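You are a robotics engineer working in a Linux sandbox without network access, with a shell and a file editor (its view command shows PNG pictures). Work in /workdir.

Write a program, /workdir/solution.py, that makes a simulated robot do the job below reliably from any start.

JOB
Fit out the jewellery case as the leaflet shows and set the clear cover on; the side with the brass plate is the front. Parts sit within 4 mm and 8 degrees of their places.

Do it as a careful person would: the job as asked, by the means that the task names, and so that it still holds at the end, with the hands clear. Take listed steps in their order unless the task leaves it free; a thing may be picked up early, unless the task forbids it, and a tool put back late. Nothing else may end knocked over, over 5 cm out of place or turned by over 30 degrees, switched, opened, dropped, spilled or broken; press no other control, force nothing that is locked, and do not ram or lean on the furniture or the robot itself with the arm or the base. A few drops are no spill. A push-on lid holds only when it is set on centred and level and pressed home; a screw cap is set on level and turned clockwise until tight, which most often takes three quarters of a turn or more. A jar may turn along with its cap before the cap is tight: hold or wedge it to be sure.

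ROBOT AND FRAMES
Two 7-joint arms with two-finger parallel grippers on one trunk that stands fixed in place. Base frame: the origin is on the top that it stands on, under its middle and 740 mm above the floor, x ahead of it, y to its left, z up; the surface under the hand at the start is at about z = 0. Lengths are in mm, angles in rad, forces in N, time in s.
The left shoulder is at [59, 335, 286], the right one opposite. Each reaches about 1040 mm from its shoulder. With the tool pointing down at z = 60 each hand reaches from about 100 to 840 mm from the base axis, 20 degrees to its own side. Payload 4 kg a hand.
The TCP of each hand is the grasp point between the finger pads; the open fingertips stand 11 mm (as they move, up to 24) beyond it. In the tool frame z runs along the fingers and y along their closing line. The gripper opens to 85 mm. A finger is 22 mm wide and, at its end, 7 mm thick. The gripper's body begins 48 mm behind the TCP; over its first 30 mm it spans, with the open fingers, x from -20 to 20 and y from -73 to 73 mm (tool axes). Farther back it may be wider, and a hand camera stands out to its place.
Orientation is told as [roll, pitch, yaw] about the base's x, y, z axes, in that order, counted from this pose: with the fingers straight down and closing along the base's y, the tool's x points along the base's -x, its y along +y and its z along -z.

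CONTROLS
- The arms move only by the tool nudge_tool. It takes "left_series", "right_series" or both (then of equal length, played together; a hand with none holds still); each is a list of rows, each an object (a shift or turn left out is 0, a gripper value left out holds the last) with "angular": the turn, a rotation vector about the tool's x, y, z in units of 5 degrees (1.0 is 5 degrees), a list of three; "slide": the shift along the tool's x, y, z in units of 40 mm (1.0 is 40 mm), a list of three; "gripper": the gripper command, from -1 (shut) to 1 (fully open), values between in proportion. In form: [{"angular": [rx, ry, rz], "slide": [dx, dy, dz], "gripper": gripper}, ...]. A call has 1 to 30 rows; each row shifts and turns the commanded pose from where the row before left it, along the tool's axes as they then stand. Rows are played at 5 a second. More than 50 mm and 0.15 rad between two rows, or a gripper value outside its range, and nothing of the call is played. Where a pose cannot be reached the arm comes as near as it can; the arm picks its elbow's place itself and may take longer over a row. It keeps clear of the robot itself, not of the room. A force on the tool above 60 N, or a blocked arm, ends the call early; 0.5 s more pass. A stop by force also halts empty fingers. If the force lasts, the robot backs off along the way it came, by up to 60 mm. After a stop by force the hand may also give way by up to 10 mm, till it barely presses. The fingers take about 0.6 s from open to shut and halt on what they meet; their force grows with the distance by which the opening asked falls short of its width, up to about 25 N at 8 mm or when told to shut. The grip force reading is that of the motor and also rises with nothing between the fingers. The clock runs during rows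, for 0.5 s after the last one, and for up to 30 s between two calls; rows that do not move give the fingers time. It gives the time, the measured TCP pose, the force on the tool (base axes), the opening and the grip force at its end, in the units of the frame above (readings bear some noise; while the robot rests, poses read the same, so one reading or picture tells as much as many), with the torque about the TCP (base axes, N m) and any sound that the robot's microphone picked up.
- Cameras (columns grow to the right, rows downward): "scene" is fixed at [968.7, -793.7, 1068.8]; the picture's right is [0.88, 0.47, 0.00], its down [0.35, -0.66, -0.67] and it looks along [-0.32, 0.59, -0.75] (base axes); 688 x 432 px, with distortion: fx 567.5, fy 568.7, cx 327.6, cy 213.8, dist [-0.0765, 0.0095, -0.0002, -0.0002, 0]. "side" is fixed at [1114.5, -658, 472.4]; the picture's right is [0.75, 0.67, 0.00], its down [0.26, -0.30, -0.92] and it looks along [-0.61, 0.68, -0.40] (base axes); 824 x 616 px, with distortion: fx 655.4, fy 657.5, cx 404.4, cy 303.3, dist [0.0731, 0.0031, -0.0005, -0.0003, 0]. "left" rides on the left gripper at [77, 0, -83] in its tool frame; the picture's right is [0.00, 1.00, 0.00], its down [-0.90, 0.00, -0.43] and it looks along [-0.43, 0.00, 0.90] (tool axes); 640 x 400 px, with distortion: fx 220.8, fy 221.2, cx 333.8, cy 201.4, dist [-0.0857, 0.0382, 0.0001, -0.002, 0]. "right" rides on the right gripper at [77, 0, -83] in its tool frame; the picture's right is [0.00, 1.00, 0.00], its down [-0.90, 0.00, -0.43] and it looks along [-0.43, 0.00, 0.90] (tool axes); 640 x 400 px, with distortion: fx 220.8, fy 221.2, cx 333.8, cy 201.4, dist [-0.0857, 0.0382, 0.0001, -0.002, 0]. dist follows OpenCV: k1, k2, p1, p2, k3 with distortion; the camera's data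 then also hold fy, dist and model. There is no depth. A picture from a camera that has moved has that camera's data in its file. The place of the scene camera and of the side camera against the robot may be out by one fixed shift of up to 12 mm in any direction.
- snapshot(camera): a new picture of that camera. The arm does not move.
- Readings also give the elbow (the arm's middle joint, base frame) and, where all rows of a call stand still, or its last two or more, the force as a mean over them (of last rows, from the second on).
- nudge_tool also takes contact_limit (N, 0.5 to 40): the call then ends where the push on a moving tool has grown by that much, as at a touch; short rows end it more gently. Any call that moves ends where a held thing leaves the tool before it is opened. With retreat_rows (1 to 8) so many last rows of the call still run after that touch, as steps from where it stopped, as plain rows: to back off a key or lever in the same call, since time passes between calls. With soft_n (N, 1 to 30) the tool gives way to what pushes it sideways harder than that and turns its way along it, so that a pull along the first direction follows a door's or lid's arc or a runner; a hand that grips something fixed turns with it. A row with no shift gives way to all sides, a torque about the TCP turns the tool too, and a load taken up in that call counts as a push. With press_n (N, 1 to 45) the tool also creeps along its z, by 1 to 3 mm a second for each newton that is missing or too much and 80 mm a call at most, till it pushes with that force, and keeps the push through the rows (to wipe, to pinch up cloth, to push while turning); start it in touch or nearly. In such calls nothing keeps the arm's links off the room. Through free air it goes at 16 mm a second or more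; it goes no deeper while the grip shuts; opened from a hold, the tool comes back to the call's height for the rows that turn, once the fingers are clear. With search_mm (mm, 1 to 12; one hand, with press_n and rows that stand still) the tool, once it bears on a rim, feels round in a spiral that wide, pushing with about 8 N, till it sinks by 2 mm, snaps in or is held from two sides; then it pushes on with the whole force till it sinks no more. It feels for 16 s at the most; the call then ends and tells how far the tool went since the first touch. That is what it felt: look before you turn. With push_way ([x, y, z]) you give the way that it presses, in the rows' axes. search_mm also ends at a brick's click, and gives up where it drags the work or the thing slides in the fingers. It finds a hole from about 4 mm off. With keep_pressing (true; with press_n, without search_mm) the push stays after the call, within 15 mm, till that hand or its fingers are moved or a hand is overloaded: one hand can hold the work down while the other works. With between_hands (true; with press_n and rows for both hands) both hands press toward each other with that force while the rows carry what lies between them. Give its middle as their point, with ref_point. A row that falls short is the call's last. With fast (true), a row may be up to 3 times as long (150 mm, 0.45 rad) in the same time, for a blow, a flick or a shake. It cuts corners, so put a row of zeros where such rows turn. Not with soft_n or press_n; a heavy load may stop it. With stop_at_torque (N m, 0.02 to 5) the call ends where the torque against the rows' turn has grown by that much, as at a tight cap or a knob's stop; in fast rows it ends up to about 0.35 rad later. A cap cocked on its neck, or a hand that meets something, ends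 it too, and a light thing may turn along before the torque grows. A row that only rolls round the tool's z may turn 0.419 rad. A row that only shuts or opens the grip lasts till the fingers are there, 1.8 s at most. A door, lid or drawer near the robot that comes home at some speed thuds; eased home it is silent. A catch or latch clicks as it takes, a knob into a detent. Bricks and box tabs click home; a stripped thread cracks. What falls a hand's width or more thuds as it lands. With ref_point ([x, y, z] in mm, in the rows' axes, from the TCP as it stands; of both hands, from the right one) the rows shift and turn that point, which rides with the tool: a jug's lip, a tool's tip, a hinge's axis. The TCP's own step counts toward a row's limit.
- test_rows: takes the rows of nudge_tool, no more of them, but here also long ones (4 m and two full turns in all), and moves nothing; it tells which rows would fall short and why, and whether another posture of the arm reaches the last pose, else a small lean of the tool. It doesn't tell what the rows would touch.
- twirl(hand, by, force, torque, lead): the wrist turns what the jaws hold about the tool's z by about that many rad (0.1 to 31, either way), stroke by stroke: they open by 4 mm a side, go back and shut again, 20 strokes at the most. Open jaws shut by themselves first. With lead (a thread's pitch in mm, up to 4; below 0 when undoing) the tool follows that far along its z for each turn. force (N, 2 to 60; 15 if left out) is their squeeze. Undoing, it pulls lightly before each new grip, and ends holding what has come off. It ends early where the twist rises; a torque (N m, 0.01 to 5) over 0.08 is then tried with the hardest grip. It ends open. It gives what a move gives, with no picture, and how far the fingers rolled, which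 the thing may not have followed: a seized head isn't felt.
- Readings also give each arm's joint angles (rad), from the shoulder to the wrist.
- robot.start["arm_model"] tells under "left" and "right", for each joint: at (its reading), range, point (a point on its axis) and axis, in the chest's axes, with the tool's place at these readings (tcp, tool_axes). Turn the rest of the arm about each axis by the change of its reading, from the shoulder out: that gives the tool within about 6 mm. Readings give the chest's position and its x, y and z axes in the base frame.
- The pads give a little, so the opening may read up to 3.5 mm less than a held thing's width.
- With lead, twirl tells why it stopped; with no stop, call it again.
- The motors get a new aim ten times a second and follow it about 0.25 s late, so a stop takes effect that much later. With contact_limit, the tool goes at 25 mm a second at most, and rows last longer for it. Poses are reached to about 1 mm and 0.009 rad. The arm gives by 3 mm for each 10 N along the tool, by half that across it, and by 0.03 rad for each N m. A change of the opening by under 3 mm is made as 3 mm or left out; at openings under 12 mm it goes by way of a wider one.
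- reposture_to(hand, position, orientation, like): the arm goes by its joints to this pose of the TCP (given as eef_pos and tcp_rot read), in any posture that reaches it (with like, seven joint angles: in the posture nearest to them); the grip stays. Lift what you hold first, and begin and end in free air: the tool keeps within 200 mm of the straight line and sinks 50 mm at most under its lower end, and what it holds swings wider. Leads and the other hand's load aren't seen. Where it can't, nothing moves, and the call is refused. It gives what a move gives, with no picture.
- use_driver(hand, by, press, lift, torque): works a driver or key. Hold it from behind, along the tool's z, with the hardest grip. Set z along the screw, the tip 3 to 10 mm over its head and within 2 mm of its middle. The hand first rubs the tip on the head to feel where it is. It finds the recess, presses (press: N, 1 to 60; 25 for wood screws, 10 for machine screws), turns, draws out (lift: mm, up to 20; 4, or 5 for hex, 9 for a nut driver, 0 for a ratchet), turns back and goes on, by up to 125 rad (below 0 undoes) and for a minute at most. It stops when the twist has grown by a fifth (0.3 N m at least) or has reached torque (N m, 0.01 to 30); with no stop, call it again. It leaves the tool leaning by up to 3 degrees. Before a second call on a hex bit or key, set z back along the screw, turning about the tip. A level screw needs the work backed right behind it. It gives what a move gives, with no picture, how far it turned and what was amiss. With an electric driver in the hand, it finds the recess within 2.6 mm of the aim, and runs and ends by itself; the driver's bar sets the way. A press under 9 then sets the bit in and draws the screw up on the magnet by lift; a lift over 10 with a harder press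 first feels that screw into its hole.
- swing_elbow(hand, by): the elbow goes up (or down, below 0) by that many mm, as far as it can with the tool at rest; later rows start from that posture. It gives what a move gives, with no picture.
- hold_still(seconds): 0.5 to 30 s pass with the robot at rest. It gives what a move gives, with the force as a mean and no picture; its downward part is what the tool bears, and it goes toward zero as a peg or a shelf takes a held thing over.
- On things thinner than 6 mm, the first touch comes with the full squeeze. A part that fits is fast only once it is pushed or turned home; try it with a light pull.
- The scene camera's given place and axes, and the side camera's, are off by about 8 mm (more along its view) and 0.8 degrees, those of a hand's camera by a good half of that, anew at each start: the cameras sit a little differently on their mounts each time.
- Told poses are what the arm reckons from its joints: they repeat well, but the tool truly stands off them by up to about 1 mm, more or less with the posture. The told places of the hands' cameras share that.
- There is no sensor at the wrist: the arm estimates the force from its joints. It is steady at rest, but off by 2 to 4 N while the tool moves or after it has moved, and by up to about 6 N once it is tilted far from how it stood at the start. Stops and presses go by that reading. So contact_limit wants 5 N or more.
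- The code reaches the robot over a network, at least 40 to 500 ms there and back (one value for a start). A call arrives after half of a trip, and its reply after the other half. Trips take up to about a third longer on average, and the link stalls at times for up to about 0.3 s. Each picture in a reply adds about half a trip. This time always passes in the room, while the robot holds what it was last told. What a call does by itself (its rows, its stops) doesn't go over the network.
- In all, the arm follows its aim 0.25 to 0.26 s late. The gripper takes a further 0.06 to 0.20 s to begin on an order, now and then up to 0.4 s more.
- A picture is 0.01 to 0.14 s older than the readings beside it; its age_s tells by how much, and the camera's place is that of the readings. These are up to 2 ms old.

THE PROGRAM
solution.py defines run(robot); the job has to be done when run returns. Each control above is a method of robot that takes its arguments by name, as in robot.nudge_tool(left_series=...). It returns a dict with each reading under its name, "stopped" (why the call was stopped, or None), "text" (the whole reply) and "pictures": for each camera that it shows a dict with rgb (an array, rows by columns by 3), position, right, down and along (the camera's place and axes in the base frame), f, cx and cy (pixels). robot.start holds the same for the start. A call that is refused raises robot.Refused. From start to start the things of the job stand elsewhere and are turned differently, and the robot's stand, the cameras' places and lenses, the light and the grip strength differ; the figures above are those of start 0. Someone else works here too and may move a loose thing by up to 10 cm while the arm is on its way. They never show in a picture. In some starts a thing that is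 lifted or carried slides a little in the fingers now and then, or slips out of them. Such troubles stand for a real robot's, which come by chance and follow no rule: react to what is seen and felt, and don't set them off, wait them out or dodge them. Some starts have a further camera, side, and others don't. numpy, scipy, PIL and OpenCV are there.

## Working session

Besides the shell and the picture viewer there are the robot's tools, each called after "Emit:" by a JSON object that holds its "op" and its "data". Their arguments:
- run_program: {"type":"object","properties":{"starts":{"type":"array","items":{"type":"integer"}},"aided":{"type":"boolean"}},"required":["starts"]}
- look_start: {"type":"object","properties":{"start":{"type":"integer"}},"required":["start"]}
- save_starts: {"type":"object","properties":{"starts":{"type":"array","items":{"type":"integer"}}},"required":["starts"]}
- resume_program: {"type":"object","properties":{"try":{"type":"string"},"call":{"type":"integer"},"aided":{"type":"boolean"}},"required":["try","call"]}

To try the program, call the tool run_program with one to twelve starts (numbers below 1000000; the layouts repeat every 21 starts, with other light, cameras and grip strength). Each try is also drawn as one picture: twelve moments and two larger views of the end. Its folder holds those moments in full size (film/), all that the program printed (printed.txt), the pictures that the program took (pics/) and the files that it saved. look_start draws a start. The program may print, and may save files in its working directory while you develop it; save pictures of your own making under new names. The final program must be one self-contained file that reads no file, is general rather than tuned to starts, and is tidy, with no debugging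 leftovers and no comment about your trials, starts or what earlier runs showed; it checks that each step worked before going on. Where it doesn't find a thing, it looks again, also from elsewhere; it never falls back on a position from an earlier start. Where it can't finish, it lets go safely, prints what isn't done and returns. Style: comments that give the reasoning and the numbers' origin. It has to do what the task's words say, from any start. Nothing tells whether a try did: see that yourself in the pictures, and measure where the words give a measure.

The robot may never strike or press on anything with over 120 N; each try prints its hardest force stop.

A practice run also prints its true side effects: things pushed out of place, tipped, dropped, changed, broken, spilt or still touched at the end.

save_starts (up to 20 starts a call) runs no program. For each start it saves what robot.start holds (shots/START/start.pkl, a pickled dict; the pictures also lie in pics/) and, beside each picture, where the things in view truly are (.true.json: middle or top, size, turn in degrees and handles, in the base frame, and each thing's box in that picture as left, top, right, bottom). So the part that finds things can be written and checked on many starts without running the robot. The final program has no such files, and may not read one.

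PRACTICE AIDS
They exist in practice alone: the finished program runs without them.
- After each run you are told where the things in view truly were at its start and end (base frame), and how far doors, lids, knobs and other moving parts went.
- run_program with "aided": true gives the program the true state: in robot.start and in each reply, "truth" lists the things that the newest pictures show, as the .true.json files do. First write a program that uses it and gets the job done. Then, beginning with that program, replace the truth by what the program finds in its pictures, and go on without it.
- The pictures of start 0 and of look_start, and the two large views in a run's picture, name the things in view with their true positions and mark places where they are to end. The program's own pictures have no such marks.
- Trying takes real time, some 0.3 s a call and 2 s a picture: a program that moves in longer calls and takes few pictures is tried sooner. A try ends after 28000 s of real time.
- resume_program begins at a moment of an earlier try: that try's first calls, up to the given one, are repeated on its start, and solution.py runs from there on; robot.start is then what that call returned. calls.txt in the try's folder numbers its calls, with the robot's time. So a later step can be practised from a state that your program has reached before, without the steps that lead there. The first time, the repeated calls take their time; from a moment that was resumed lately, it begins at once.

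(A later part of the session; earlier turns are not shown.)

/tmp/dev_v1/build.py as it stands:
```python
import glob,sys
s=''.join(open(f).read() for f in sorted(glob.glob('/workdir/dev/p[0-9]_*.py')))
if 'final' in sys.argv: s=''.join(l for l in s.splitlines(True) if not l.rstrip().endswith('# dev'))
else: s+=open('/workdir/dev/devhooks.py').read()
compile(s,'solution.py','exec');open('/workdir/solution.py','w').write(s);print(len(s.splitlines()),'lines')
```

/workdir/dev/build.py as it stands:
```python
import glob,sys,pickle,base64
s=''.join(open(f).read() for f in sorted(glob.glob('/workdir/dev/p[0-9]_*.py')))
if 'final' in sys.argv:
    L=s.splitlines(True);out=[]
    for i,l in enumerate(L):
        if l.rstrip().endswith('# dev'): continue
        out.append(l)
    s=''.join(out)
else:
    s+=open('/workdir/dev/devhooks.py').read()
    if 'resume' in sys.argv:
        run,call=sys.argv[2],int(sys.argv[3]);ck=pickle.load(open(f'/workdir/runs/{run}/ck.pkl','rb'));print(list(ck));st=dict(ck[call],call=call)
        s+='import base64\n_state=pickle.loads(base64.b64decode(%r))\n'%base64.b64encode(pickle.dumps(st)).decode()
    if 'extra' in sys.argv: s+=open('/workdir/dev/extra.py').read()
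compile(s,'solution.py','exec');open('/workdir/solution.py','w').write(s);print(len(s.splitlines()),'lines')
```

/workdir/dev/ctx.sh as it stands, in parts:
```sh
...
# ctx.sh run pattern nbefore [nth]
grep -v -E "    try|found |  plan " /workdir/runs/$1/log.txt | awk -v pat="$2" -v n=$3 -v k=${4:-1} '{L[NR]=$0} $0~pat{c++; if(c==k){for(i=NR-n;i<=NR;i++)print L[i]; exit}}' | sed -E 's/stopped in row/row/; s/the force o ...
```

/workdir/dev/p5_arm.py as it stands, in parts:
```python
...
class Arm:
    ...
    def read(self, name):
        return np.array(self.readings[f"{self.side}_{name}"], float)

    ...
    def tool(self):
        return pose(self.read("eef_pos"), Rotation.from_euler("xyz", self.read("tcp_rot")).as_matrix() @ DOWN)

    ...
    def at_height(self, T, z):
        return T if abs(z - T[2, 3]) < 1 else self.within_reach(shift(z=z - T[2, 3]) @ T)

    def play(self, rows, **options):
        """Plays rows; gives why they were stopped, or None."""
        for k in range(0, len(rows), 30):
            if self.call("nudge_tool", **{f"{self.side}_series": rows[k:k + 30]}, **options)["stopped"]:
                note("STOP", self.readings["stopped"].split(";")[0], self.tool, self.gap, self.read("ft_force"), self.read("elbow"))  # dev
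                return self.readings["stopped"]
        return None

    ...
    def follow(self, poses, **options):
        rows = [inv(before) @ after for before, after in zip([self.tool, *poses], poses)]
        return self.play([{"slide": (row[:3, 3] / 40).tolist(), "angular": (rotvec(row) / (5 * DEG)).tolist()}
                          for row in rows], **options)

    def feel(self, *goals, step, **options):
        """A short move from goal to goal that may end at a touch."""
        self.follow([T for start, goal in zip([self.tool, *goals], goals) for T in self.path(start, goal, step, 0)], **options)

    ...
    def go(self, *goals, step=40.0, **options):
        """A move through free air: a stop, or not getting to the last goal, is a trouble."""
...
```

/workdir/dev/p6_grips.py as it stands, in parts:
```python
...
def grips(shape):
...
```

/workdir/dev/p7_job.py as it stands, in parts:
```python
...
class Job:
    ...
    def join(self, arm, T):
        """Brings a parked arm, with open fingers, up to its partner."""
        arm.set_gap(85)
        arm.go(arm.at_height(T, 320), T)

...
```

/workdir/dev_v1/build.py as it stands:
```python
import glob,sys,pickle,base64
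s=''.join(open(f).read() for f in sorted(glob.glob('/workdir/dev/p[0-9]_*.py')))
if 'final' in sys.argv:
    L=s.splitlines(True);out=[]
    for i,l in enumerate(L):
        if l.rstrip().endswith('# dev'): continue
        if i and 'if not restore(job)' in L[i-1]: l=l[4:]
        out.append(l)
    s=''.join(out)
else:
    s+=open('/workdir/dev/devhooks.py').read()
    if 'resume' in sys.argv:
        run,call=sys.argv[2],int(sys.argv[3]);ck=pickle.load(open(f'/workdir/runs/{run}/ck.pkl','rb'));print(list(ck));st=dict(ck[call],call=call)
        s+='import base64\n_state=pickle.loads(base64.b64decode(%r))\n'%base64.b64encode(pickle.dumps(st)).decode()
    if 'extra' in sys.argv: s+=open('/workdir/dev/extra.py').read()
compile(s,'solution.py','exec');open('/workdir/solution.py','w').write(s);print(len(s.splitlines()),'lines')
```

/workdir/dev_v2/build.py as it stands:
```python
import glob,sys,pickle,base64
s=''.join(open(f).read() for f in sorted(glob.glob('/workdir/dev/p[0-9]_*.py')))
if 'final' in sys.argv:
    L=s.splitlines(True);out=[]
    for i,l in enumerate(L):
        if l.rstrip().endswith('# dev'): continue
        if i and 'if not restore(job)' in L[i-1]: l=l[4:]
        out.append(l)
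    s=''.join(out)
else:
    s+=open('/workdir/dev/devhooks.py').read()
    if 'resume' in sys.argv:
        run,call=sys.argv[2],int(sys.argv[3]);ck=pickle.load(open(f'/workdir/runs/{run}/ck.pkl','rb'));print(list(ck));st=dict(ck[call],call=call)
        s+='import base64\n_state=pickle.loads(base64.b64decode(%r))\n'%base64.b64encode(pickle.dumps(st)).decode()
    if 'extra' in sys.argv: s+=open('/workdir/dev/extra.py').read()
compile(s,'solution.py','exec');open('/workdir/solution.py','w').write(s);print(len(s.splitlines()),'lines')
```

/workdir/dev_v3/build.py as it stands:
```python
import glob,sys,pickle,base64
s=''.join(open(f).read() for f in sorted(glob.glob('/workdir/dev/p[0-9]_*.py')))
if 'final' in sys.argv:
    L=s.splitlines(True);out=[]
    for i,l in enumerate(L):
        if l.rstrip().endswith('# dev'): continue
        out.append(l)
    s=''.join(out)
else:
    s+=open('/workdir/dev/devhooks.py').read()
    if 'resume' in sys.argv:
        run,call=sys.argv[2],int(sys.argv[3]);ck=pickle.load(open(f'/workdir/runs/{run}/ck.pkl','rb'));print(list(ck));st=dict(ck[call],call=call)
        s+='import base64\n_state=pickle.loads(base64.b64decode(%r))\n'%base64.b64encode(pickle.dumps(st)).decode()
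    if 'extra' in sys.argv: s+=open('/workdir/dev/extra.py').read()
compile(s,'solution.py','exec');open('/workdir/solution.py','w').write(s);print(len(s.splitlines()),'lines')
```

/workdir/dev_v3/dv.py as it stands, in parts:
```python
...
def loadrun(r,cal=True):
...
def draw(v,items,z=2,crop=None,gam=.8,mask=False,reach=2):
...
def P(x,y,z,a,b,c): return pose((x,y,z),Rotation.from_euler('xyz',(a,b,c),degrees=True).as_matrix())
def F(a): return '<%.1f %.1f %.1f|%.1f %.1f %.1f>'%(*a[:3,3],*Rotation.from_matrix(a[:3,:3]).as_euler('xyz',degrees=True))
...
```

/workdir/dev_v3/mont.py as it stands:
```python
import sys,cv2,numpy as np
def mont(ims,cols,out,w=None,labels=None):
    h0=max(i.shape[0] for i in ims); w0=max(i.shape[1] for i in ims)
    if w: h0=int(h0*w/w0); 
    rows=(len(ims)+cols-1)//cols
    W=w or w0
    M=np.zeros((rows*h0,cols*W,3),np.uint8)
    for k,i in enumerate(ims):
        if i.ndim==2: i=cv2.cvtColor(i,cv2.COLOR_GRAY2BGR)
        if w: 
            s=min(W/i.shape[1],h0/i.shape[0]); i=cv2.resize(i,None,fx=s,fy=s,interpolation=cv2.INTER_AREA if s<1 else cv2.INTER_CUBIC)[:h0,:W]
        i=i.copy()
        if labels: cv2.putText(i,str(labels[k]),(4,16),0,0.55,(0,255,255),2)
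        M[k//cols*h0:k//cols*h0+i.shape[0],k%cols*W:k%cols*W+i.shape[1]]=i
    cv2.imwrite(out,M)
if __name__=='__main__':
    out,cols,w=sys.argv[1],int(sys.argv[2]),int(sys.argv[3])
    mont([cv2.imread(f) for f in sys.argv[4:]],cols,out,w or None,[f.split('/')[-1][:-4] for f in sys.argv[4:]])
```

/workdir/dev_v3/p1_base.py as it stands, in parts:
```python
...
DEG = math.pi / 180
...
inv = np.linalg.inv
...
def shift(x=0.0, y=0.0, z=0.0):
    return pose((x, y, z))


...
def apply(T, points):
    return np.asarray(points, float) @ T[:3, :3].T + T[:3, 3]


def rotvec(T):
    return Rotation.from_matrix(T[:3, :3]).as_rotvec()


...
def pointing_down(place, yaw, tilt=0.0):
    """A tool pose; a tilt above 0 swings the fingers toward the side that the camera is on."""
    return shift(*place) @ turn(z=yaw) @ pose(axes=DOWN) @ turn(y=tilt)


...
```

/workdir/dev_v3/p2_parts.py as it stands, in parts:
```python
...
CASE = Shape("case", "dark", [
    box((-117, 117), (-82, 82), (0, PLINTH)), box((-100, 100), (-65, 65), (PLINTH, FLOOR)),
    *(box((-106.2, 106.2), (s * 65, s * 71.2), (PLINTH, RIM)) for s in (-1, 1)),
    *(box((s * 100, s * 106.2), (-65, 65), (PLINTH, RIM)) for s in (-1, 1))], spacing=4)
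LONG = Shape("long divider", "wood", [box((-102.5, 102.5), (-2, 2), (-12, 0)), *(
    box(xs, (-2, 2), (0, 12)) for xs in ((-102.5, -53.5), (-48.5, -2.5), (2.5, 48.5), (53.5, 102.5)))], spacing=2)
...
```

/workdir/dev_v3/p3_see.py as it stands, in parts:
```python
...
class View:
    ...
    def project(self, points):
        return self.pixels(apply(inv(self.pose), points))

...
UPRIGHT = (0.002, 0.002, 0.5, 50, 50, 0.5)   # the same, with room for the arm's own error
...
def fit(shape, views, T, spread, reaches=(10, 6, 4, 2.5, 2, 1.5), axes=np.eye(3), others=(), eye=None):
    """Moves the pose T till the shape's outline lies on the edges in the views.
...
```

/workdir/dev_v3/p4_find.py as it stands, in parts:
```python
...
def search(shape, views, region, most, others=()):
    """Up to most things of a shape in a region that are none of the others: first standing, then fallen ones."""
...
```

```bash
cd /workdir; python3 - <<'E'
import glob,re,collections
C=collections.defaultdict(list)
for f in sorted(glob.glob('runs/01[3-9]*/log.txt')):
    L=open(f).read().splitlines();sh=None
    for i,l in enumerate(L):
        m=re.search(r'gripped (\w+(?: \w+)?) [\d.]',l)
        if m: sh=m[1]
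        m=re.search(r'inserted, short by (\S+)',l)
        if m:
            v=float(m[1]);C[sh].append(v)
            if v>4:
                s=re.search(r'searched, short by (\S+)',' '.join(L[i+1:i+3]))
                miss=[x for x in L[i-6:i] if ' miss ' in x][-1:]
                case=[x for x in L[i-8:i] if '  case ' in x][-1:]
                print(f.split('/')[1],l.split()[0],sh,v,'search->',s and s[1],re.sub(r'.*miss','',miss[0]) if miss else '', re.sub(r'.*ERR','case',case[0]) if case else '')
for k,v in C.items(): print(k,len(v),sum(x>4 for x in v))
E
```

```text
014_start2 159 ring roll 17.5 search-> -0.60  <0.5 1.3 -1.2|0.3 -0.3 -0.0> case(0 1 0|-0 tilt 0/0)
014_start2 182 ring roll 27.41 search-> -0.49  <-0.6 0.7 0.1|-0.0 0.0 0.3> case(0 1 0|-0 tilt 0/0)
015_start22 119 short divider 20.9 search-> None  <0.7 -0.3 1.3|-0.2 -0.1 0.1> case(-1 0 -0|0 tilt 0/0)
015_start28 94 short divider 9.37 search-> -0.93  <0.6 0.1 0.4|-0.0 -0.1 -0.2> case(1 -1 0|-0 tilt 0/0)
015_start28 251 ring roll 17.35 search-> 1.65  <0.4 -0.9 0.1|0.1 0.0 0.1> case(1 -1 -0|-0 tilt 0/0)
015_start30 204 ring roll 25.74 search-> -1.26  <-0.7 0.4 -0.4|0.0 0.0 0.1> case(-2 -0 -0|0 tilt 0/0)
015_start40 200 ring roll 28.87 search-> 2.57  <0.9 0.7 0.6|-0.2 0.2 0.3> case(-1 0 0|-0 tilt 0/0)
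016_start46 90 short divider 9.21 search-> -2.19  <0.4 0.0 -0.4|-0.1 -0.2 -0.2> case(1 0 0|0 tilt 0/0)
017_start22 295 ring roll 22.39 search-> None  <0.2 0.2 1.3|-0.1 -0.0 -0.0> case(0 -1 -0|0 tilt 0/0)
017_start22 485 ring roll 25.57 search-> None  <0.2 -0.4 -0.2|0.2 0.0 -0.0> case(-1 -1 0|0 tilt 0/0)
017_start22 520 ring cone 22.5 search-> None  <0.0 0.4 0.2|0.4 -0.0 -0.1> case(-1 -1 -0|0 tilt 0/0)
017_start26 327 ring roll 28.66 search-> None  <-1.5 -1.5 -0.7|0.4 -0.1 0.0> case(-0 -1 0|-0 tilt 0/0)
017_start26 422 ring roll 28.19 search-> None  <0.5 -0.6 2.3|0.4 -0.8 -0.2> case(0 -1 0|-0 tilt 0/0)
017_start26 446 ring roll 26.65 search-> 1.25  <-1.8 -1.2 -0.6|-0.1 0.2 -0.3> case(-0 -2 0|-0 tilt 0/0)
017_start28 147 short divider 22.69 search-> None  <-0.2 -0.4 -0.1|-0.1 -0.1 0.1> case(2 -1 -0|-0 tilt 0/0)
017_start28 158 short divider 32.03 search-> None  <-0.0 0.2 0.4|0.1 -0.3 -0.0> case(1 -1 -0|-0 tilt 0/0)
017_start28 172 short divider 32.05 search-> None  <1.3 -0.1 -0.2|0.2 -0.1 0.1> case(1 -1 -1|-0 tilt 0/0)
017_start44 64 long divider 16.78 search-> None  <0.6 0.0 0.2|-0.1 0.1 0.0> case(0 -0 1|-0 tilt 0/0)
017_start44 202 short divider 11.8 search-> 11.90  <0.4 0.0 0.6|-0.1 -0.2 0.0> case(-1 1 -0|-0 tilt 0/0)
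017_start59 403 ring roll 28.66 search-> None  <-1.3 -1.3 0.8|0.1 -0.0 -0.2> case(-1 -1 0|-0 tilt 0/0)
017_start59 584 ring cone 23.38 search-> None  <0.5 2.6 -0.1|-0.1 -0.1 0.5> case(1 0 0|0 tilt 0/0)
019_start26 130 short divider 9.81 search-> -0.99  <-0.4 -0.3 -0.6|0.2 0.2 -0.2> ERR(1 1 -0|0 tilt 0/0) case(-0 1 0|-0 tilt 0/0)
019_start26 278 ring roll 15.1 search-> -0.30  <-0.7 -0.2 -0.2|-0.0 -0.5 0.4> ERR(-2 -1 -0|-1 tilt 1/0) case(0 -1 0|-0 tilt 0/0)
019_start26 463 ring roll 25.31 search-> None  <-0.3 -0.6 2.3|0.2 0.2 -0.2> ERR(-1 -1 0|0 tilt 0/0) case(-0 1 0|-0 tilt 0/0)
019_start26 574 ring roll 16.19 search-> -0.01  <0.4 0.1 -0.0|0.2 0.1 0.3> ERR(-1 1 -1|-0 tilt 0/0) case(-0 1 0|1 tilt 0/0)
019_start28 95 long divider 18.01 search-> None  <-0.8 -0.0 -0.8|0.0 0.2 0.1> ERR(-1 -1 -0|1 tilt 0/0) case(1 -1 0|-0 tilt 0/0)
019_start28 162 long divider 18.07 search-> None  <-0.0 -1.0 0.8|-0.1 0.4 0.0> ERR(-1 -1 0|-0 tilt 0/0) case(1 -1 0|-0 tilt 0/0)
019_start28 230 long divider 25.63 search-> None  <-0.4 -0.6 -0.6|-0.1 -0.3 0.3> ERR(-1 -1 -0|0 tilt 0/0) case(1 -1 0|-0 tilt 0/0)
019_start28 298 long divider 24.8 search-> None  <-0.1 0.2 -0.4|-0.1 -0.2 -0.2> ERR(-1 -2 -1|1 tilt 0/0) case(1 -1 0|-0 tilt 0/0)
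019_start28 365 long divider 24.16 search-> None  <-0.3 -0.5 -0.4|-0.1 0.5 0.0> ERR(-0 -1 -1|-0 tilt 0/0) case(1 -0 0|-0 tilt 0/0)
019_start3 323 ring roll 11.07 search-> -0.93  <-0.4 0.8 -0.1|-0.1 -0.2 0.2> ERR(-1 -0 0|1 tilt 0/0) case(1 -0 0|0 tilt 0/0)
019_start33 464 ring roll 17.49 search-> -1.51  <-0.4 -0.7 -0.7|0.0 -0.1 0.0> ERR(1 -1 1|1 tilt 0/1) case(1 -1 0|0 tilt 0/0)
019_start33 503 ring cone 23.49 search-> 3.19  <-0.2 0.5 0.8|-0.3 -0.1 0.1> ERR(-3 -0 1|0 tilt 0/0) case(-1 -0 -0|0 tilt 0/0)
019_start44 475 watch pillow 11.7 search-> -5.80  <0.9 0.5 -0.1|0.1 0.4 0.3> ERR(0 2 1|1 tilt 0/1) case(-1 1 -1|0 tilt 0/0)
019_start44 799 cover 26.87 search-> 2.87  <1.1 -1.0 0.1|-0.1 -0.1 0.4> ERR(-2 2 2|-2 tilt 0/0) case(0 0 0|0 tilt 0/0)
019_start53 133 short divider 10.54 search-> -0.66  <-0.2 -0.2 0.6|-0.2 0.1 0.3> ERR(0 1 -0|-1 tilt 0/1) case(0 -0 0|-0 tilt 0/0)
019_start53 319 ring roll 17.48 search-> -2.02  <0.3 0.4 -1.0|-0.3 -0.0 0.3> ERR(-1 -1 1|0 tilt 0/1) case(-0 -0 0|0 tilt 0/0)
019_start59 212 short divider 23.18 search-> None  <-0.4 0.3 -0.1|-0.1 -0.1 -0.1> ERR(1 1 -0|-0 tilt 0/0) case(1 -0 0|-0 tilt 0/0)
019_start59 378 ring roll 20.62 search-> -0.58  <0.1 0.4 0.4|0.1 0.1 -0.0> ERR(1 1 5|-0 tilt 0/0) case(1 0 0|-0 tilt 0/0)
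019_start59 485 ring roll 21.51 search-> 0.71  <-1.0 0.4 -0.2|-0.1 -0.4 -0.4> ERR(-1 0 3|-0 tilt 0/0) case(1 0 1|0 tilt 0/0)
long divider 31 6
short divider 72 10
ring roll 80 19
ring cone 17 3
watch pillow 25 1
cover 12 1
```

```bash
cd /workdir; grep -E "calibrated|inspect|gripped|in hand|  case|miss|inserted|TROUBLE|check|find case|STOP" runs/019_start28/log.txt | sed -E 's/stopped in row/row/; s/the force on the tool changed by as much as was asked/TOUCH/; s/ +/ /g' | cut -c1-170 | head -90
```

```text
51 98s calibrated right 0.90 <-1.7 -1.4 -1.6|0.0 0.2 0.3> <582.5 186.1 0.0|-0.0 -0.0 90.7> ERR(-1 1 0|-0 tilt 0/0)
70 132s calibrated left 0.88 <0.8 4.8 -1.8|-0.7 0.1 -0.4> <584.1 184.7 -0.0|-0.0 0.0 90.7> ERR(1 -0 -0|-0 tilt 0/0)
80 181s inspect long divider <446.3 464.6 18.0|0.0 0.0 90.0> 0.89 was <444.6 464.4 19.2|5.9 -0.3 89.8> ERR(1 -0 -0|-0 tilt 0/0)
84 188s gripped long divider 4.00 36.0 <446.1 490.4 34.1|179.8 0.2 89.9> [-0.8 0.1 0.7]
85 189s in hand 0.85 moved <0.3 -0.6 0.0|0.0 -0.0 0.2> ERR(1 -0 -0|0 tilt 0/0)
92 205s case 0.91 <0.2 -0.0 0.2|-0.0 0.1 -0.0> ERR(1 -1 0|-0 tilt 0/0)
92 205s miss <0.3 0.6 12.8|0.1 0.0 -0.4> ERR(-0 -1 0|0 tilt 0/0)
94 207s case 0.91 <0.1 -0.0 0.3|-0.0 -0.0 0.0> ERR(1 -1 0|-0 tilt 0/0)
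94 207s miss <-0.8 -0.0 -0.8|0.0 0.2 0.1> ERR(-1 -1 -0|1 tilt 0/0)
95 212s STOP row 18 (left hand): TOUCH <584.7 158.0 58.9|179.7 0.8 -89.6> 4.00 [ 1.4 0.7 -0.2] [371. 273.2 563.9]
95 212s inserted, short by 18.01 0.00 [ 1.4 0.7 -0.2] 4.00
97 215s TROUBLE the long divider did not go in
104 231s STOP row 15 (left hand): TOUCH <445.8 489.3 33.6|179.7 0.1 89.9> 4.00 [0.8 0.5 2.4] [334. 355.1 604.9]
137 290s find case [0.64 0.64 0.01 0.33 0.36] <-0.3 0.4 -0.5|0.0 -0.0 -0.1> ERR(1 -0 -0|-0 tilt 0/0)
147 346s inspect long divider <447.1 463.4 18.0|-0.0 0.0 89.8> 0.93 was <445.3 463.4 19.3|5.8 0.0 90.0> ERR(1 0 -0|-0 tilt 0/0)
151 359s gripped long divider 4.00 36.5 <447.0 488.8 34.3|180.0 0.1 89.9> [ 1. -0.7 2.2]
152 361s in hand 0.98 moved <0.2 -0.4 -0.0|0.0 -0.0 0.0> ERR(0 1 -0|-0 tilt 0/0)
159 387s case 0.93 <0.4 -0.3 0.6|-0.0 0.0 0.1> ERR(1 -1 1|-0 tilt 0/0)
159 387s miss <-0.4 0.8 10.7|-0.1 -0.3 0.0> ERR(-0 -1 0|-0 tilt 0/0)
161 391s case 0.87 <-0.1 0.1 -0.2|0.0 0.0 0.0> ERR(1 -1 0|-0 tilt 0/0)
161 391s miss <-0.0 -1.0 0.8|-0.1 0.4 0.0> ERR(-1 -1 0|-0 tilt 0/0)
162 398s STOP row 16 (left hand): TOUCH <586.3 160.1 59.0|-179.7 0.5 -88.9> 4.00 [0.7 1.4 1.1] [385.2 314.9 553. ]
162 398s inserted, short by 18.07 0.00 [0.7 1.4 1.1] 4.00
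164 402s TROUBLE the long divider did not go in
171 425s STOP row 12 (left hand): TOUCH <447.8 488.7 41.9|-179.9 -0.2 90.2> 4.00 [ 0.2 0.5 -0.6] [314. 384.1 617.1]
205 505s find case [0.82 0.38 0.82 0.08 0.07] <1.6 -0.4 -0.6|-0.0 -0.0 -0.1> ERR(1 -0 -0|-0 tilt 0/0)
215 559s inspect long divider <447.6 463.8 18.0|0.0 0.0 89.8> 0.88 was <445.9 463.9 18.0|0.0 0.0 90.1> ERR(2 -0 -0|-0 tilt 0/0)
219 568s gripped long divider 4.00 36.1 <448.1 489.5 35.0|179.8 0.0 89.7> [1.7 0.2 0.1]
220 570s in hand 1.00 moved <-0.4 -0.6 0.0|0.0 -0.0 -0.1> ERR(1 0 0|-0 tilt 0/0)
227 588s case 0.89 <0.4 0.0 0.7|0.0 0.0 -0.0> ERR(1 -1 0|-0 tilt 0/0)
227 588s miss <0.3 0.3 11.8|0.2 -0.0 -0.2> ERR(-1 -1 0|-0 tilt 0/0)
229 591s case 0.91 <-0.1 0.1 0.1|-0.0 -0.0 -0.0> ERR(1 -1 0|-0 tilt 0/0)
229 591s miss <-0.4 -0.6 -0.6|-0.1 -0.3 0.3> ERR(-1 -1 -0|0 tilt 0/0)
230 597s STOP row 12 (left hand): TOUCH <585.1 154.5 67.4|179.7 2.2 -89.8> 4.00 [0.8 1.1 0.5] [398. 336.9 536. ]
230 597s inserted, short by 25.63 0.00 [0.8 1.1 0.5] 4.00
232 601s TROUBLE the long divider did not go in
239 622s STOP row 15 (left hand): TOUCH <448.1 490.2 34.9|179.9 0.3 89.7> 4.00 [-0.5 0.7 2.2] [302.9 425.9 616.1]
272 682s find case [0.78 0.79 0.02 0.11 0.11] <-0.5 0.3 -0.6|0.0 -0.0 0.0> ERR(1 -0 -0|-0 tilt 0/0)
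282 741s inspect long divider <448.7 463.8 18.0|-0.0 0.0 89.6> 0.92 was <447.4 464.0 18.0|0.0 0.0 89.5> ERR(1 -0 -0|-0 tilt 0/0)
286 749s gripped long divider 4.00 36.4 <448.5 489.1 35.0|-179.9 0.2 89.5> [-0.3 0.2 0. ]
287 751s in hand 0.95 moved <0.1 -0.6 -0.0|0.0 -0.0 0.1> ERR(1 -0 -1|-0 tilt 0/0)
295 771s case 0.90 <0.5 -0.2 0.7|-0.0 0.0 -0.0> ERR(1 -1 1|-0 tilt 0/0)
295 771s miss <-0.2 -0.3 11.3|-0.1 -0.2 -0.1> ERR(-1 -1 -0|1 tilt 0/0)
297 774s case 0.92 <0.2 -0.0 -0.1|-0.0 0.0 0.1> ERR(1 -1 0|-0 tilt 0/0)
297 774s miss <-0.1 0.2 -0.4|-0.1 -0.2 -0.2> ERR(-1 -2 -1|1 tilt 0/0)
298 778s STOP row 13 (left hand): TOUCH <586.1 155.6 66.6|-179.6 0.6 -89.1> 4.00 [0.9 0.1 2.1] [369. 280. 567.2]
298 778s inserted, short by 24.80 0.00 [0.9 0.1 2.1] 4.00
300 781s TROUBLE the long divider did not go in
307 799s STOP row 15 (left hand): TOUCH <448.5 488.5 34.4|180.0 0.6 89.5> 4.00 [0.7 0.5 2.2] [331. 365. 606.]
340 844s find case [0.64 0.64 0.15 0.31 0.35] <-0.6 0.4 -0.4|0.0 -0.0 -0.1> ERR(2 -0 0|-0 tilt 0/0)
350 886s inspect long divider <448.9 462.8 17.6|-0.8 0.5 89.5> 0.83 was <447.5 462.5 18.0|0.0 0.0 89.9> ERR(1 -0 -0|1 tilt 1/0)
354 892s gripped long divider 4.00 36.1 <448.7 488.4 33.9|-179.9 0.7 89.8> [0.9 0.7 1.1]
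355 893s in hand 1.00 moved <0.2 -0.4 -0.0|0.0 -0.0 0.0> ERR(1 0 -0|-0 tilt 0/0)
362 907s case 0.93 <0.5 -0.4 0.4|-0.0 0.0 0.1> ERR(1 -1 0|-0 tilt 0/0)
362 907s miss <-0.5 0.2 11.6|0.0 -0.3 -0.4> ERR(0 -1 0|0 tilt 0/1)
364 910s case 0.88 <-0.2 0.0 -0.0|-0.0 0.0 0.0> ERR(1 -0 0|-0 tilt 0/0)
364 910s miss <-0.3 -0.5 -0.4|-0.1 0.5 0.0> ERR(-0 -1 -1|-0 tilt 0/0)
365 914s STOP row 14 (left hand): TOUCH <585.2 157.1 65.4|-179.9 0.0 -88.8> 4.00 [1.2 0.6 0.3] [385.9 323.8 552.1]
365 914s inserted, short by 24.16 0.00 [1.2 0.6 0.3] 4.00
367 917s TROUBLE the long divider did not go in
374 936s STOP row 16 (left hand): TOUCH <448.5 487.9 33.9|-179.7 0.7 89.8> 4.00 [ 0.7 -0.3 1.3] [314.9 401.1 613. ]
408 997s find case [0.81 0.04 0.81 0.06 0.07] <0.1 0.1 -0.9|0.0 -0.0 0.1> ERR(1 -1 -0|-0 tilt 0/0)
418 1039s inspect long divider <449.3 462.6 18.0|0.0 0.0 89.5> 0.85 was <447.2 462.4 17.6|5.7 -0.2 89.5> ERR(1 1 -0|-1 tilt 0/0)
422 1045s gripped long divider 4.00 35.8 <449.6 487.7 34.1|-180.0 0.0 89.6> [-0.2 0.2 0.3]
423 1046s in hand 0.97 moved <0.0 -0.6 0.0|0.0 -0.0 0.2> ERR(1 1 -0|-0 tilt 0/0)
430 1058s case 0.85 <0.1 -0.1 0.9|-0.0 0.0 -0.1> ERR(1 -1 0|-0 tilt 0/0)
430 1058s miss <0.4 -0.2 10.3|-0.1 -0.1 -0.2> ERR(-1 -1 -0|1 tilt 0/0)
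432 1061s case 0.91 <-0.2 -0.0 0.2|0.0 -0.0 -0.0> ERR(1 -0 1|-0 tilt 0/0)
432 1061s miss <0.2 0.7 0.1|0.0 -0.1 -0.2> ERR(-0 -1 -0|1 tilt 0/0)
433 1067s STOP row 27 (left hand): TOUCH <584.3 156.8 40.2|-179.9 -0.1 -89.0> 4.00 [ 1.2 -0.2 1.4] [410.1 357.8 517.9]
433 1067s inserted, short by -0.88 0.00 [ 1.2 -0.2 1.4] 4.00
446 1080s case 0.79 <0.4 0.2 -0.1|-0.1 0.1 0.1> ERR(0 -1 1|-0 tilt 0/0)
446 1080s check 0.81 0.84 <0.7 0.3 -0.0|-0.0 0.0 0.1> ERR(1 -2 1|-0 tilt 0/0)
456 1092s inspect short divider <599.2 378.5 18.0|-0.0 0.0 -0.4> 0.97 was <598.1 379.0 18.0|-0.0 0.0 -0.5> ERR(1 -0 0|-0 tilt 0/0)
460 1100s gripped short divider 4.00 35.8 <579.1 378.9 42.1|179.9 0.1 -0.1> [ 0.9 -0.5 0.1]
461 1101s in hand 1.00 moved <-0.2 0.2 0.0|0.0 -0.0 0.2> ERR(2 -0 0|-0 tilt 0/0)
465 1109s case 0.82 <0.1 0.3 -0.7|0.0 -0.2 -0.0> ERR(1 -1 -0|-0 tilt 0/0)
465 1109s miss <-0.2 0.2 12.8|0.3 0.1 0.1> ERR(2 -1 -0|-0 tilt 0/0)
467 1112s case 0.87 <0.1 0.1 0.3|-0.0 -0.0 -0.0> ERR(1 -1 0|-0 tilt 0/0)
467 1112s miss <0.1 0.3 -0.7|-0.3 -0.0 0.1> ERR(2 -1 -1|-0 tilt 0/0)
468 1122s STOP row 28 (left hand): TOUCH <564.9 181.7 47.8|-179.9 0.1 1.0> 4.00 [1. 0.6 1.5] [370.9 309. 568.9]
468 1122s inserted, short by -0.82 0.00 [1. 0.6 1.5] 4.00
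481 1143s case 0.84 <-0.2 -0.0 -0.0|0.1 -0.1 0.0> ERR(1 -1 0|-0 tilt 0/0)
481 1143s check 0.94 0.96 <-0.5 -0.3 -0.0|-0.0 0.0 0.2> ERR(1 -1 0|0 tilt 0/0)
490 1159s inspect short divider <599.6 428.7 18.0|0.0 0.0 -0.5> 0.98 was <598.3 429.5 18.0|0.0 0.0 -0.9> ERR(2 -0 0|-0 tilt 0/0)
494 1167s gripped short divider 4.00 36.0 <578.9 429.0 41.3|180.0 0.0 -0.4> [0.9 0.5 1.5]
495 1169s in hand 1.00 moved <0.2 -0.1 0.0|0.0 -0.0 -0.1> ERR(2 -0 0|-1 tilt 0/0)
499 1179s case 0.88 <-0.0 0.1 0.2|-0.1 0.1 -0.0> ERR(1 -1 0|-0 tilt 0/0)
499 1179s miss <-1.3 -0.1 11.5|-0.3 0.3 0.1> ERR(2 0 -0|-0 tilt 0/0)
501 1183s case 0.85 <0.3 -0.1 -0.1|-0.0 -0.0 0.0> ERR(1 -1 0|-0 tilt 0/0)
```

```bash
cd /workdir; grep -A2 -E "^(85|94|161|229|297|364|432) .*(  case|in hand)" runs/019_start28/log.txt | grep "pic s"; cd dev; cat > t38.py <<'E'
from dv import *
r=sys.argv[1];V,eyes,tr=loadrun(r);ims=[]
for k in sys.argv[2:]:
    v=V[int(k)];im=(255*(v.rgb/255)**.6)[:,:,::-1].astype(np.uint8)[20:300,230:430]
    ims.append(cv2.resize(im,None,fx=3,fy=3,interpolation=cv2.INTER_CUBIC))
cv2.imwrite('/workdir/v/a.jpg',np.hstack(ims))
E
```

```text
85 189s     pic s004 view 19
94 207s     pic s006 view 21
161 391s     pic s013 view 36
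229 591s     pic s020 view 51
297 774s     pic s027 view 66
364 910s     pic s034 view 81
432 1061s     pic s041 view 96
```

```bash
cd /workdir/dev; python3 t38.py 019_start28 21 51 96
```

```text
(no output)
```

View /workdir/v/a.jpg

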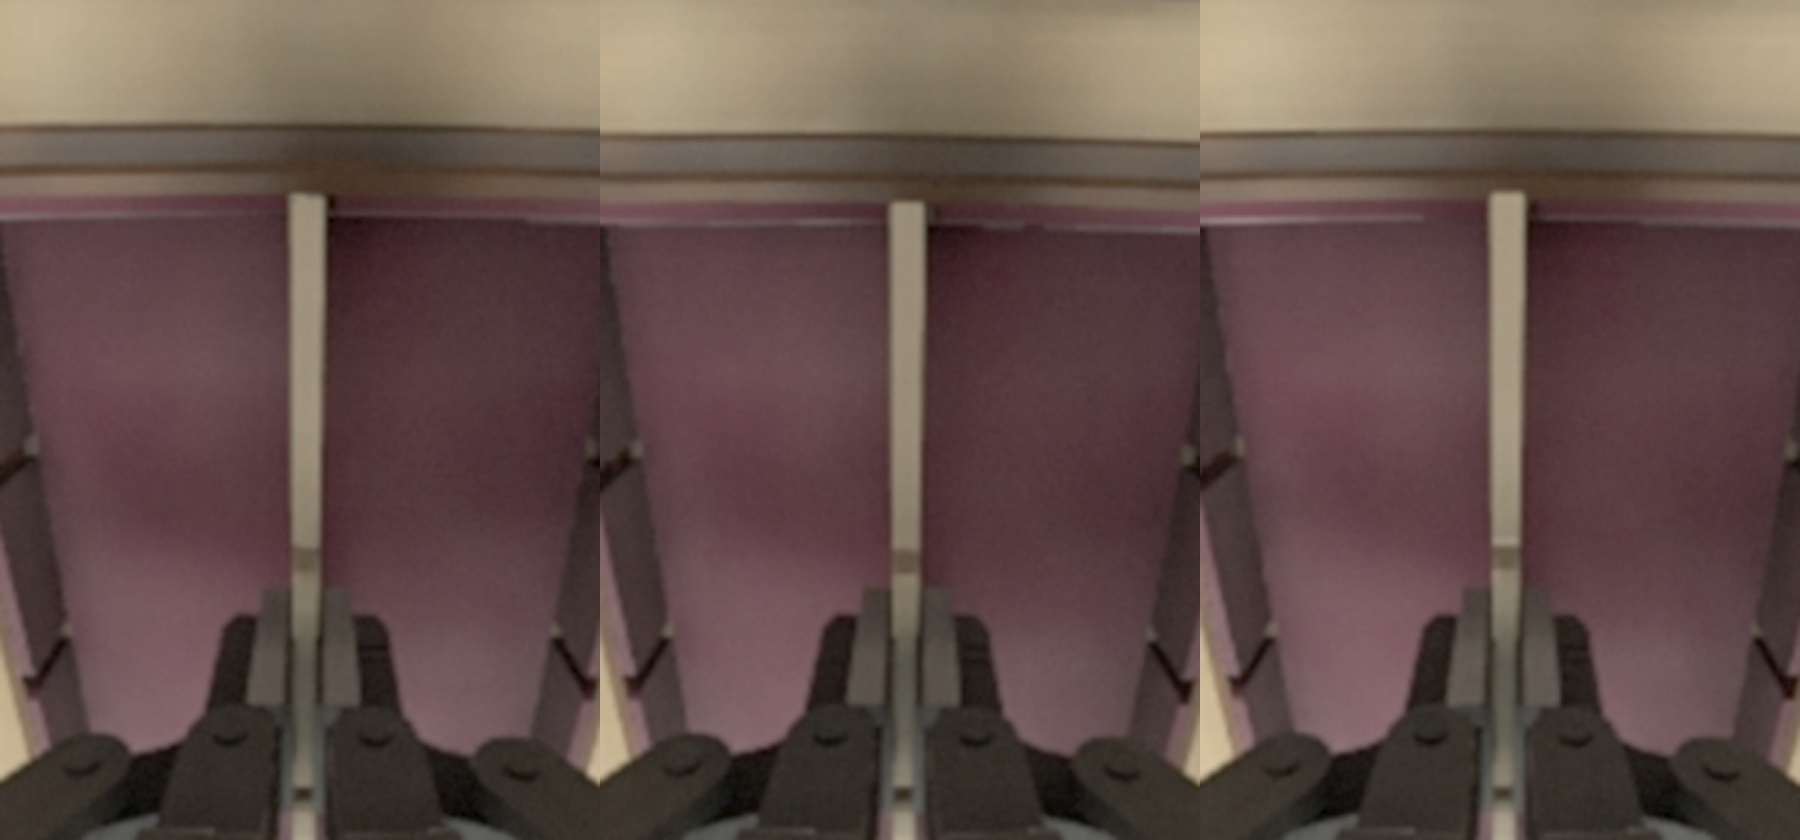

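```bash
cd /workdir/dev; cat > t39.py <<'E'
from dv import *
r='019_start28';V,eyes,tr=loadrun(r)
C=P(584.2,184.7,0,0,0,90.7)
ims=[]
for kp,k in ((19,21),(49,51),(94,96)):
    vp,v=V[kp],V[k]
    T,s=fit(CASE,[v],C,UPRIGHT,(8,5,3,2,1.5))
    print(k,F(T),s,'tool',F(v.tool), 'cam',F(v.pose))
    for sx in (-1,1):
        for y in (-2.5,0,2.5): print('   groove',v.project(apply(T,[sx*101,y,38])),end='')
        print()
    g=grips(LONG)[0];part=v.tool@inv(g.T)
    print('  nominal part end',[v.project(apply(part,[x,y,12])) for x in (-102.5,102.5) for y in (-2,2)])
    T2,s=fit(LONG,[v],part,(0.001,0.001,0.03,1,2,0.02),(4,2.5,2,1.5),v.tool[:3,:3]);print('  fit',F(inv(part)@T2),s,[v.project(apply(T2,[x,y,12])) for x in (-102.5,102.5) for y in (-2,2)])
    row=int(round(v.project(apply(T,[-101.2,0,38]))[1]));print(row, v.rgb[row,318:348].sum(1).astype(int))
    print(' col',v.centre)
    ims.append(draw(v,[(CASE,T)],z=2)[:640,200:1100])
cv2.imwrite('/workdir/v/a.jpg',np.hstack(ims[:2]))
E
python3 t39.py
```

```text
21 <584.0 184.4 0.5|0.0 -0.0 90.8> 0.9440993788819876 tool <584.9 159.5 73.7|179.8 0.4 -89.5> cam <585.5 84.8 161.2|153.3 -0.0 -179.0>
   groove [328.98  89.21]   groove [333.94  89.23]   groove [338.9   89.26]
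   groove [330.37 335.08]   groove [333.06 335.08]   groove [335.75 335.07]
  nominal part end [array([333.98, 374.08]), array([329.06, 374.06]), array([338.81,  85.93]), array([328.22,  85.82])]
  fit <0.2 0.9 0.0|-0.0 -0.0 -0.2> 1.0 [array([332.45, 373.92]), array([327.53, 373.89]), array([337.51,  85.25]), array([326.91,  85.1 ])]
89 [ 73  73  70  71  69  65  60  79 148 223 275 286 284 282 282 278 276 282 270 216 118  40  24  28  43  51  55  56  58  58]
 col [333.8 201.4]
51 <584.1 182.5 0.5|0.0 -0.0 90.7> 0.9439252336448598 tool <584.6 156.8 75.0|179.7 -0.3 -89.0> cam <586.2 83.0 163.4|153.9 -0.1 -178.6>
   groove [330.22  92.04]   groove [335.07  92.11]   groove [339.92  92.19]
   groove [329.19 335.97]   groove [331.87 335.98]   groove [334.55 335.99]
  nominal part end [array([334.59, 373.97]), array([329.68, 373.95]), array([339.52,  86.12]), array([328.94,  86.03])]
  fit <-0.3 1.1 0.0|-0.0 -0.0 -0.1> 1.0 [array([333.  , 374.13]), array([328.09, 374.1 ]), array([337.28,  86.89]), array([326.71,  86.77])]
92 [ 79  74  75  73  67  62  60  81 145 218 269 280 276 275 271 269 273 282 268 209 114  61  62  46  35  42  50  56  57  55]
 col [333.8 201.4]
96 <584.2 182.5 0.7|0.0 0.0 90.7> 0.9254658385093167 tool <585.6 157.3 74.9|180.0 -0.1 -89.6> cam <585.8 83.4 163.4|153.8 0.1 -179.2>
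   groove [330.03  90.54]   groove [334.9   90.56]   groove [339.77  90.58]
   groove [331.21 335.12]   groove [333.89 335.13]   groove [336.57 335.13]
  nominal part end [array([333.98, 373.49]), array([329.07, 373.47]), array([338.64,  85.7 ]), array([328.09,  85.59])]
  fit <0.5 0.8 0.0|-0.0 -0.0 -0.2> 1.0 [array([332.44, 373.17]), array([327.53, 373.14]), array([337.52,  84.28]), array([326.94,  84.13])]
90 [ 72  68  67  69  64  62  58  89 168 248 309 321 316 315 315 315 319 319 307 248 137  48  29  25  36  48  53  58  59  62]
 col [333.8 201.4]
```

View /workdir/v/a.jpg

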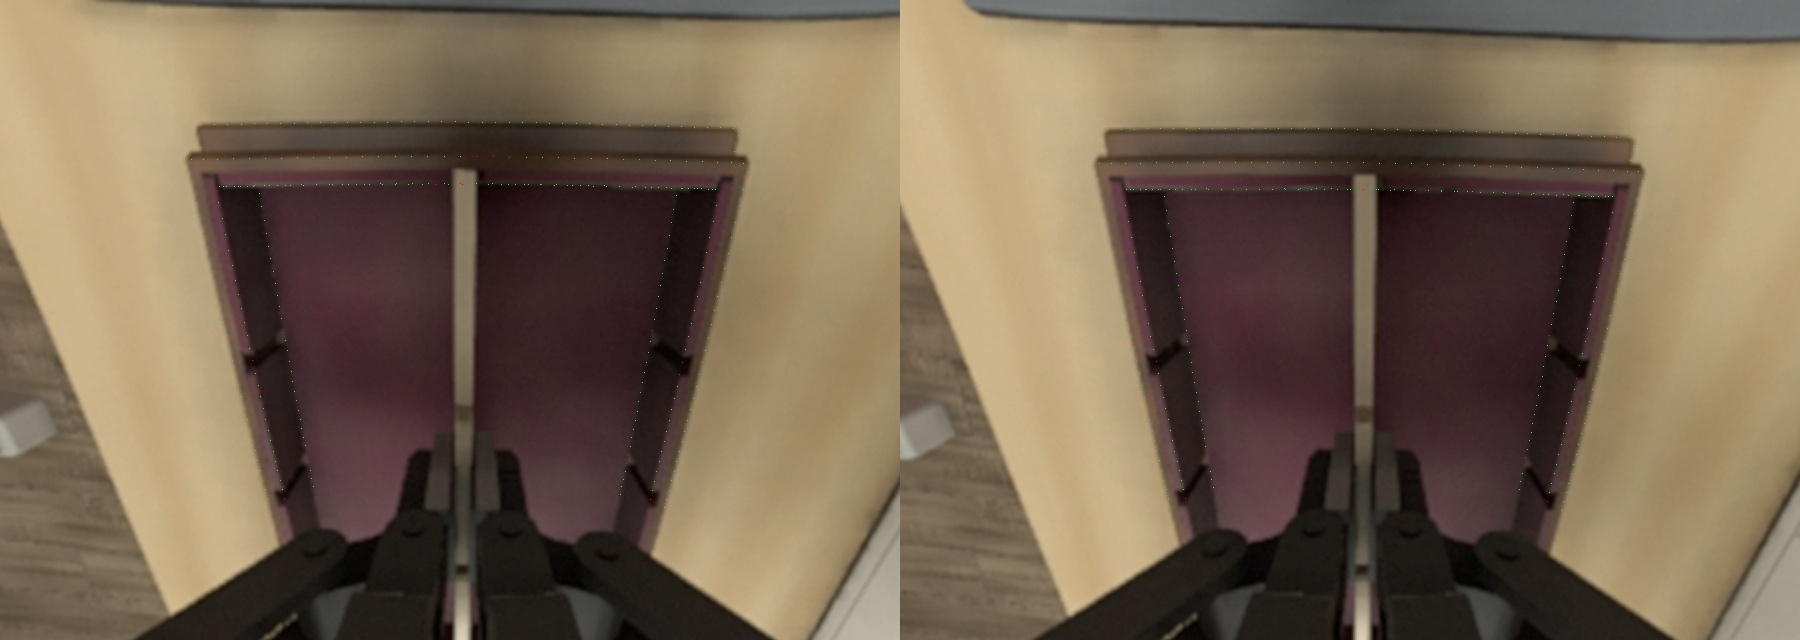

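```bash
cd /workdir; cat > dev/extra.py <<'E'

def _run(robot):
    job = Job(robot); arm = job.left
    T0 = pointing_down((580, 160, 200), 90*DEG)
    arm.go(arm.at_height(arm.tool, 300), arm.at_height(T0, 300), T0)
    def err(T, tag):
        d = inv(T) @ arm.tool
        print(tag, d[:3,3].round(2), (rotvec(d)/DEG).round(2))
    err(T0, 'arrive')
    for k in range(4):
        arm.follow([T0]); err(T0, ' correct 1 row')
    for k in range(3):
        before = arm.tool; arm.play([{}]); err(before, ' zero row')
    for k in range(4):
        T = shift(z=-10*(k+1)) @ T0
        arm.feel(T, step=2); err(T, 'down 10')
        arm.feel(T, step=2); err(T, '  corr')
        arm.feel(T, step=2); err(T, '  corr')
    for k in range(6):
        before = arm.tool; T = shift(z=-3) @ before
        arm.feel(T, step=2, contact_limit=8); err(T, 'down 3 rel')
    for k in range(6):
        before = arm.tool; T = shift(x=0.4) @ before
        arm.follow([T]); err(before, 'x 0.4 rel')
    for k in range(4):
        before = arm.tool; T = shift(z=-10) @ before
        arm.feel(T, step=2); arm.play([{}]*0) ; err(T, 'down 10 rel')
E
python3 dev/build.py extra
```

```text
1710 lines
```

Emit:
{"op": "run_program", "data": {"starts": [28], "aided": true}}

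```text
start 28: the program ran to its end; ended at 47 s after 41 calls; force stops 0; side effects: none; picture: runs/021_start28/film.png
truly, at the start (base frame, mm): jewellery case middle [583.0, 185.0, 19.0], turned -89.0 degrees; long divider middle [445.0, 465.0, 18.0], turned 90.0 degrees; short divider middle [595.0, 380.0, 18.0], turned 180.0 degrees; short divider middle [595.0, 430.0, 18.0], turned 180.0 degrees; short divider middle [595.0, 480.0, 18.0], turned 180.0 degrees; ring roll middle [606.0, -180.0, 25.0], turned 6.0 degrees; ring roll middle [743.0, -189.0, 15.0], turned -99.0 degrees; ring roll middle [593.0, 8.0, 25.0], turned 87.0 degrees; ring roll middle [675.0, -35.0, 25.0], turned 106.0 degrees; watch pillow middle [683.0, 562.0, 25.0], turned 100.0 degrees; watch pillow middle [550.0, 550.0, 25.0], turned 90.0 degrees; ring cone middle [595.0, -85.0, 30.0], turned 180.0 degrees; case cover middle [482.0, -85.0, 47.0], turned 90.0 degrees; divider rack middle [550.0, 465.0, 8.0], turned 90.0 degrees; purple t-shirt middle [375.0, -344.0, 40.0], its own corners (two of the hem, then the upper outer ends) [[379.0, -264.0, 6.0], [398.0, -339.0, 5.0], [277.0, -360.0, 5.0], [448.0, -284.0, 7.0]], the middle of its top edge [323.0, -434.0, 5.0], 17% lying open; returns basket middle [365.0, -335.0, 43.0], turned 180.0 degrees
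truly, at the end (base frame, mm): jewellery case middle [583.0, 185.0, 19.0], turned -89.0 degrees; long divider middle [445.0, 465.0, 18.0], turned 90.0 degrees; short divider middle [595.0, 380.0, 18.0], turned 180.0 degrees; short divider middle [595.0, 430.0, 18.0], turned 180.0 degrees; short divider middle [595.0, 480.0, 18.0], turned 180.0 degrees; ring roll middle [606.0, -180.0, 25.0], turned 6.0 degrees; ring roll middle [743.0, -189.0, 15.0], turned -99.0 degrees; ring roll middle [593.0, 8.0, 25.0], turned 87.0 degrees; ring roll middle [675.0, -35.0, 25.0], turned 106.0 degrees; watch pillow middle [683.0, 562.0, 25.0], turned 100.0 degrees; watch pillow middle [550.0, 550.0, 25.0], turned 90.0 degrees; ring cone middle [595.0, -85.0, 30.0], turned 180.0 degrees; case cover middle [482.0, -85.0, 47.0], turned 90.0 degrees; cover board middle [550.0, -85.0, 3.0], turned 90.0 degrees; case leaflet middle [286.0, 221.0, 133.0], turned 90.0 degrees; purple t-shirt middle [375.0, -344.0, 40.0], its own corners (two of the hem, then the upper outer ends) [[379.0, -264.0, 6.0], [398.0, -339.0, 5.0], [277.0, -360.0, 5.0], [448.0, -284.0, 7.0]], the middle of its top edge [323.0, -434.0, 5.0], 17% lying open
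arrive [ 0.   0.  -0.2] [-0.17 -0.11 -0.13]
 correct 1 row [-0.1  0.8  0. ] [-0.17  0.   -0.01]
 correct 1 row [-0.1 -0.7 -0.1] [-0.17  0.   -0.01]
 correct 1 row [-0.1 -0.3  0.6] [ 0.23  0.29 -0.01]
 correct 1 row [-0.5  0.3 -0.1] [-0.17  0.   -0.01]
 zero row [ 0.   0.  -0.1] [-0. -0. -0.]
 zero row [ 0.   0.  -0.1] [-0. -0. -0.]
 zero row [0. 0. 0.] [-0. -0. -0.]
down 10 [ 0.8  0.  -0.1] [-0.17  0.   -0.01]
  corr [-0.4 -0.3  0.2] [ 0.52 -0.11 -0.01]
  corr [ 0.9 -0.4 -0.2] [-0.11  0.   -0.01]
down 10 [-0.8  0.6  0. ] [-0.23 -0.11 -0.01]
  corr [-0.1  0.   0.2] [ 0.17  0.29 -0.01]
  corr [-0.4  0.   0.3] [ 0.17 -0.4  -0.13]
down 10 [0.3 0.1 0. ] [-0.23  0.   -0.01]
  corr [ 0.6  0.  -1.3] [0.23 0.23 0.45]
  corr [-1.2  0.4  0.2] [-0.29 -0.11 -0.18]
down 10 [ 0.3 -0.2  1.3] [ 0.11  0.17 -0.13]
  corr [ 0.5  0.1 -0.5] [ 0.11  0.17 -0.13]
  corr [-0.4 -0.2  0. ] [-0.29 -0.12  0.39]
down 3 rel [ 0.3 -0.3 -0.3] [ 0.  0. -0.]
down 3 rel [-0.3  0.4  0.6] [-0.    0.   -0.06]
down 3 rel [ 0.1 -0.2  0.2] [ 0.   -0.    0.06]
down 3 rel [-0.   0.  -0.7] [ 0.  0. -0.]
down 3 rel [ 0.  -0.   0.1] [-0.    0.   -0.06]
down 3 rel [-0.1  0.  -0.5] [ 0.   -0.    0.06]
x 0.4 rel [0.  0.1 0.1] [ 0.  0. -0.]
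x 0.4 rel [ 0.09 -1.21  0.99] [-0.    0.   -0.11]
x 0.4 rel [ 0.   0.2 -0.1] [ 0.   -0.    0.11]
x 0.4 rel [-0.  -0.1 -0. ] [ 0.06  0.   -0.06]
x 0.4 rel [-0.21 -1.4  -0.01] [-0.06  0.    0.  ]
x 0.4 rel [ 0.  -0.   0.1] [ 0. -0. -0.]
down 10 rel [ 0.   0.2 -0.5] [0.   0.06 0.06]
down 10 rel [ 0.2 -0.4  0.5] [-0.   -0.06 -0.11]
down 10 rel [-0.5   0.31 -0.7 ] [-0.  0. -0.]
down 10 rel [0.  0.1 0.7] [ 0.   -0.    0.11]
```

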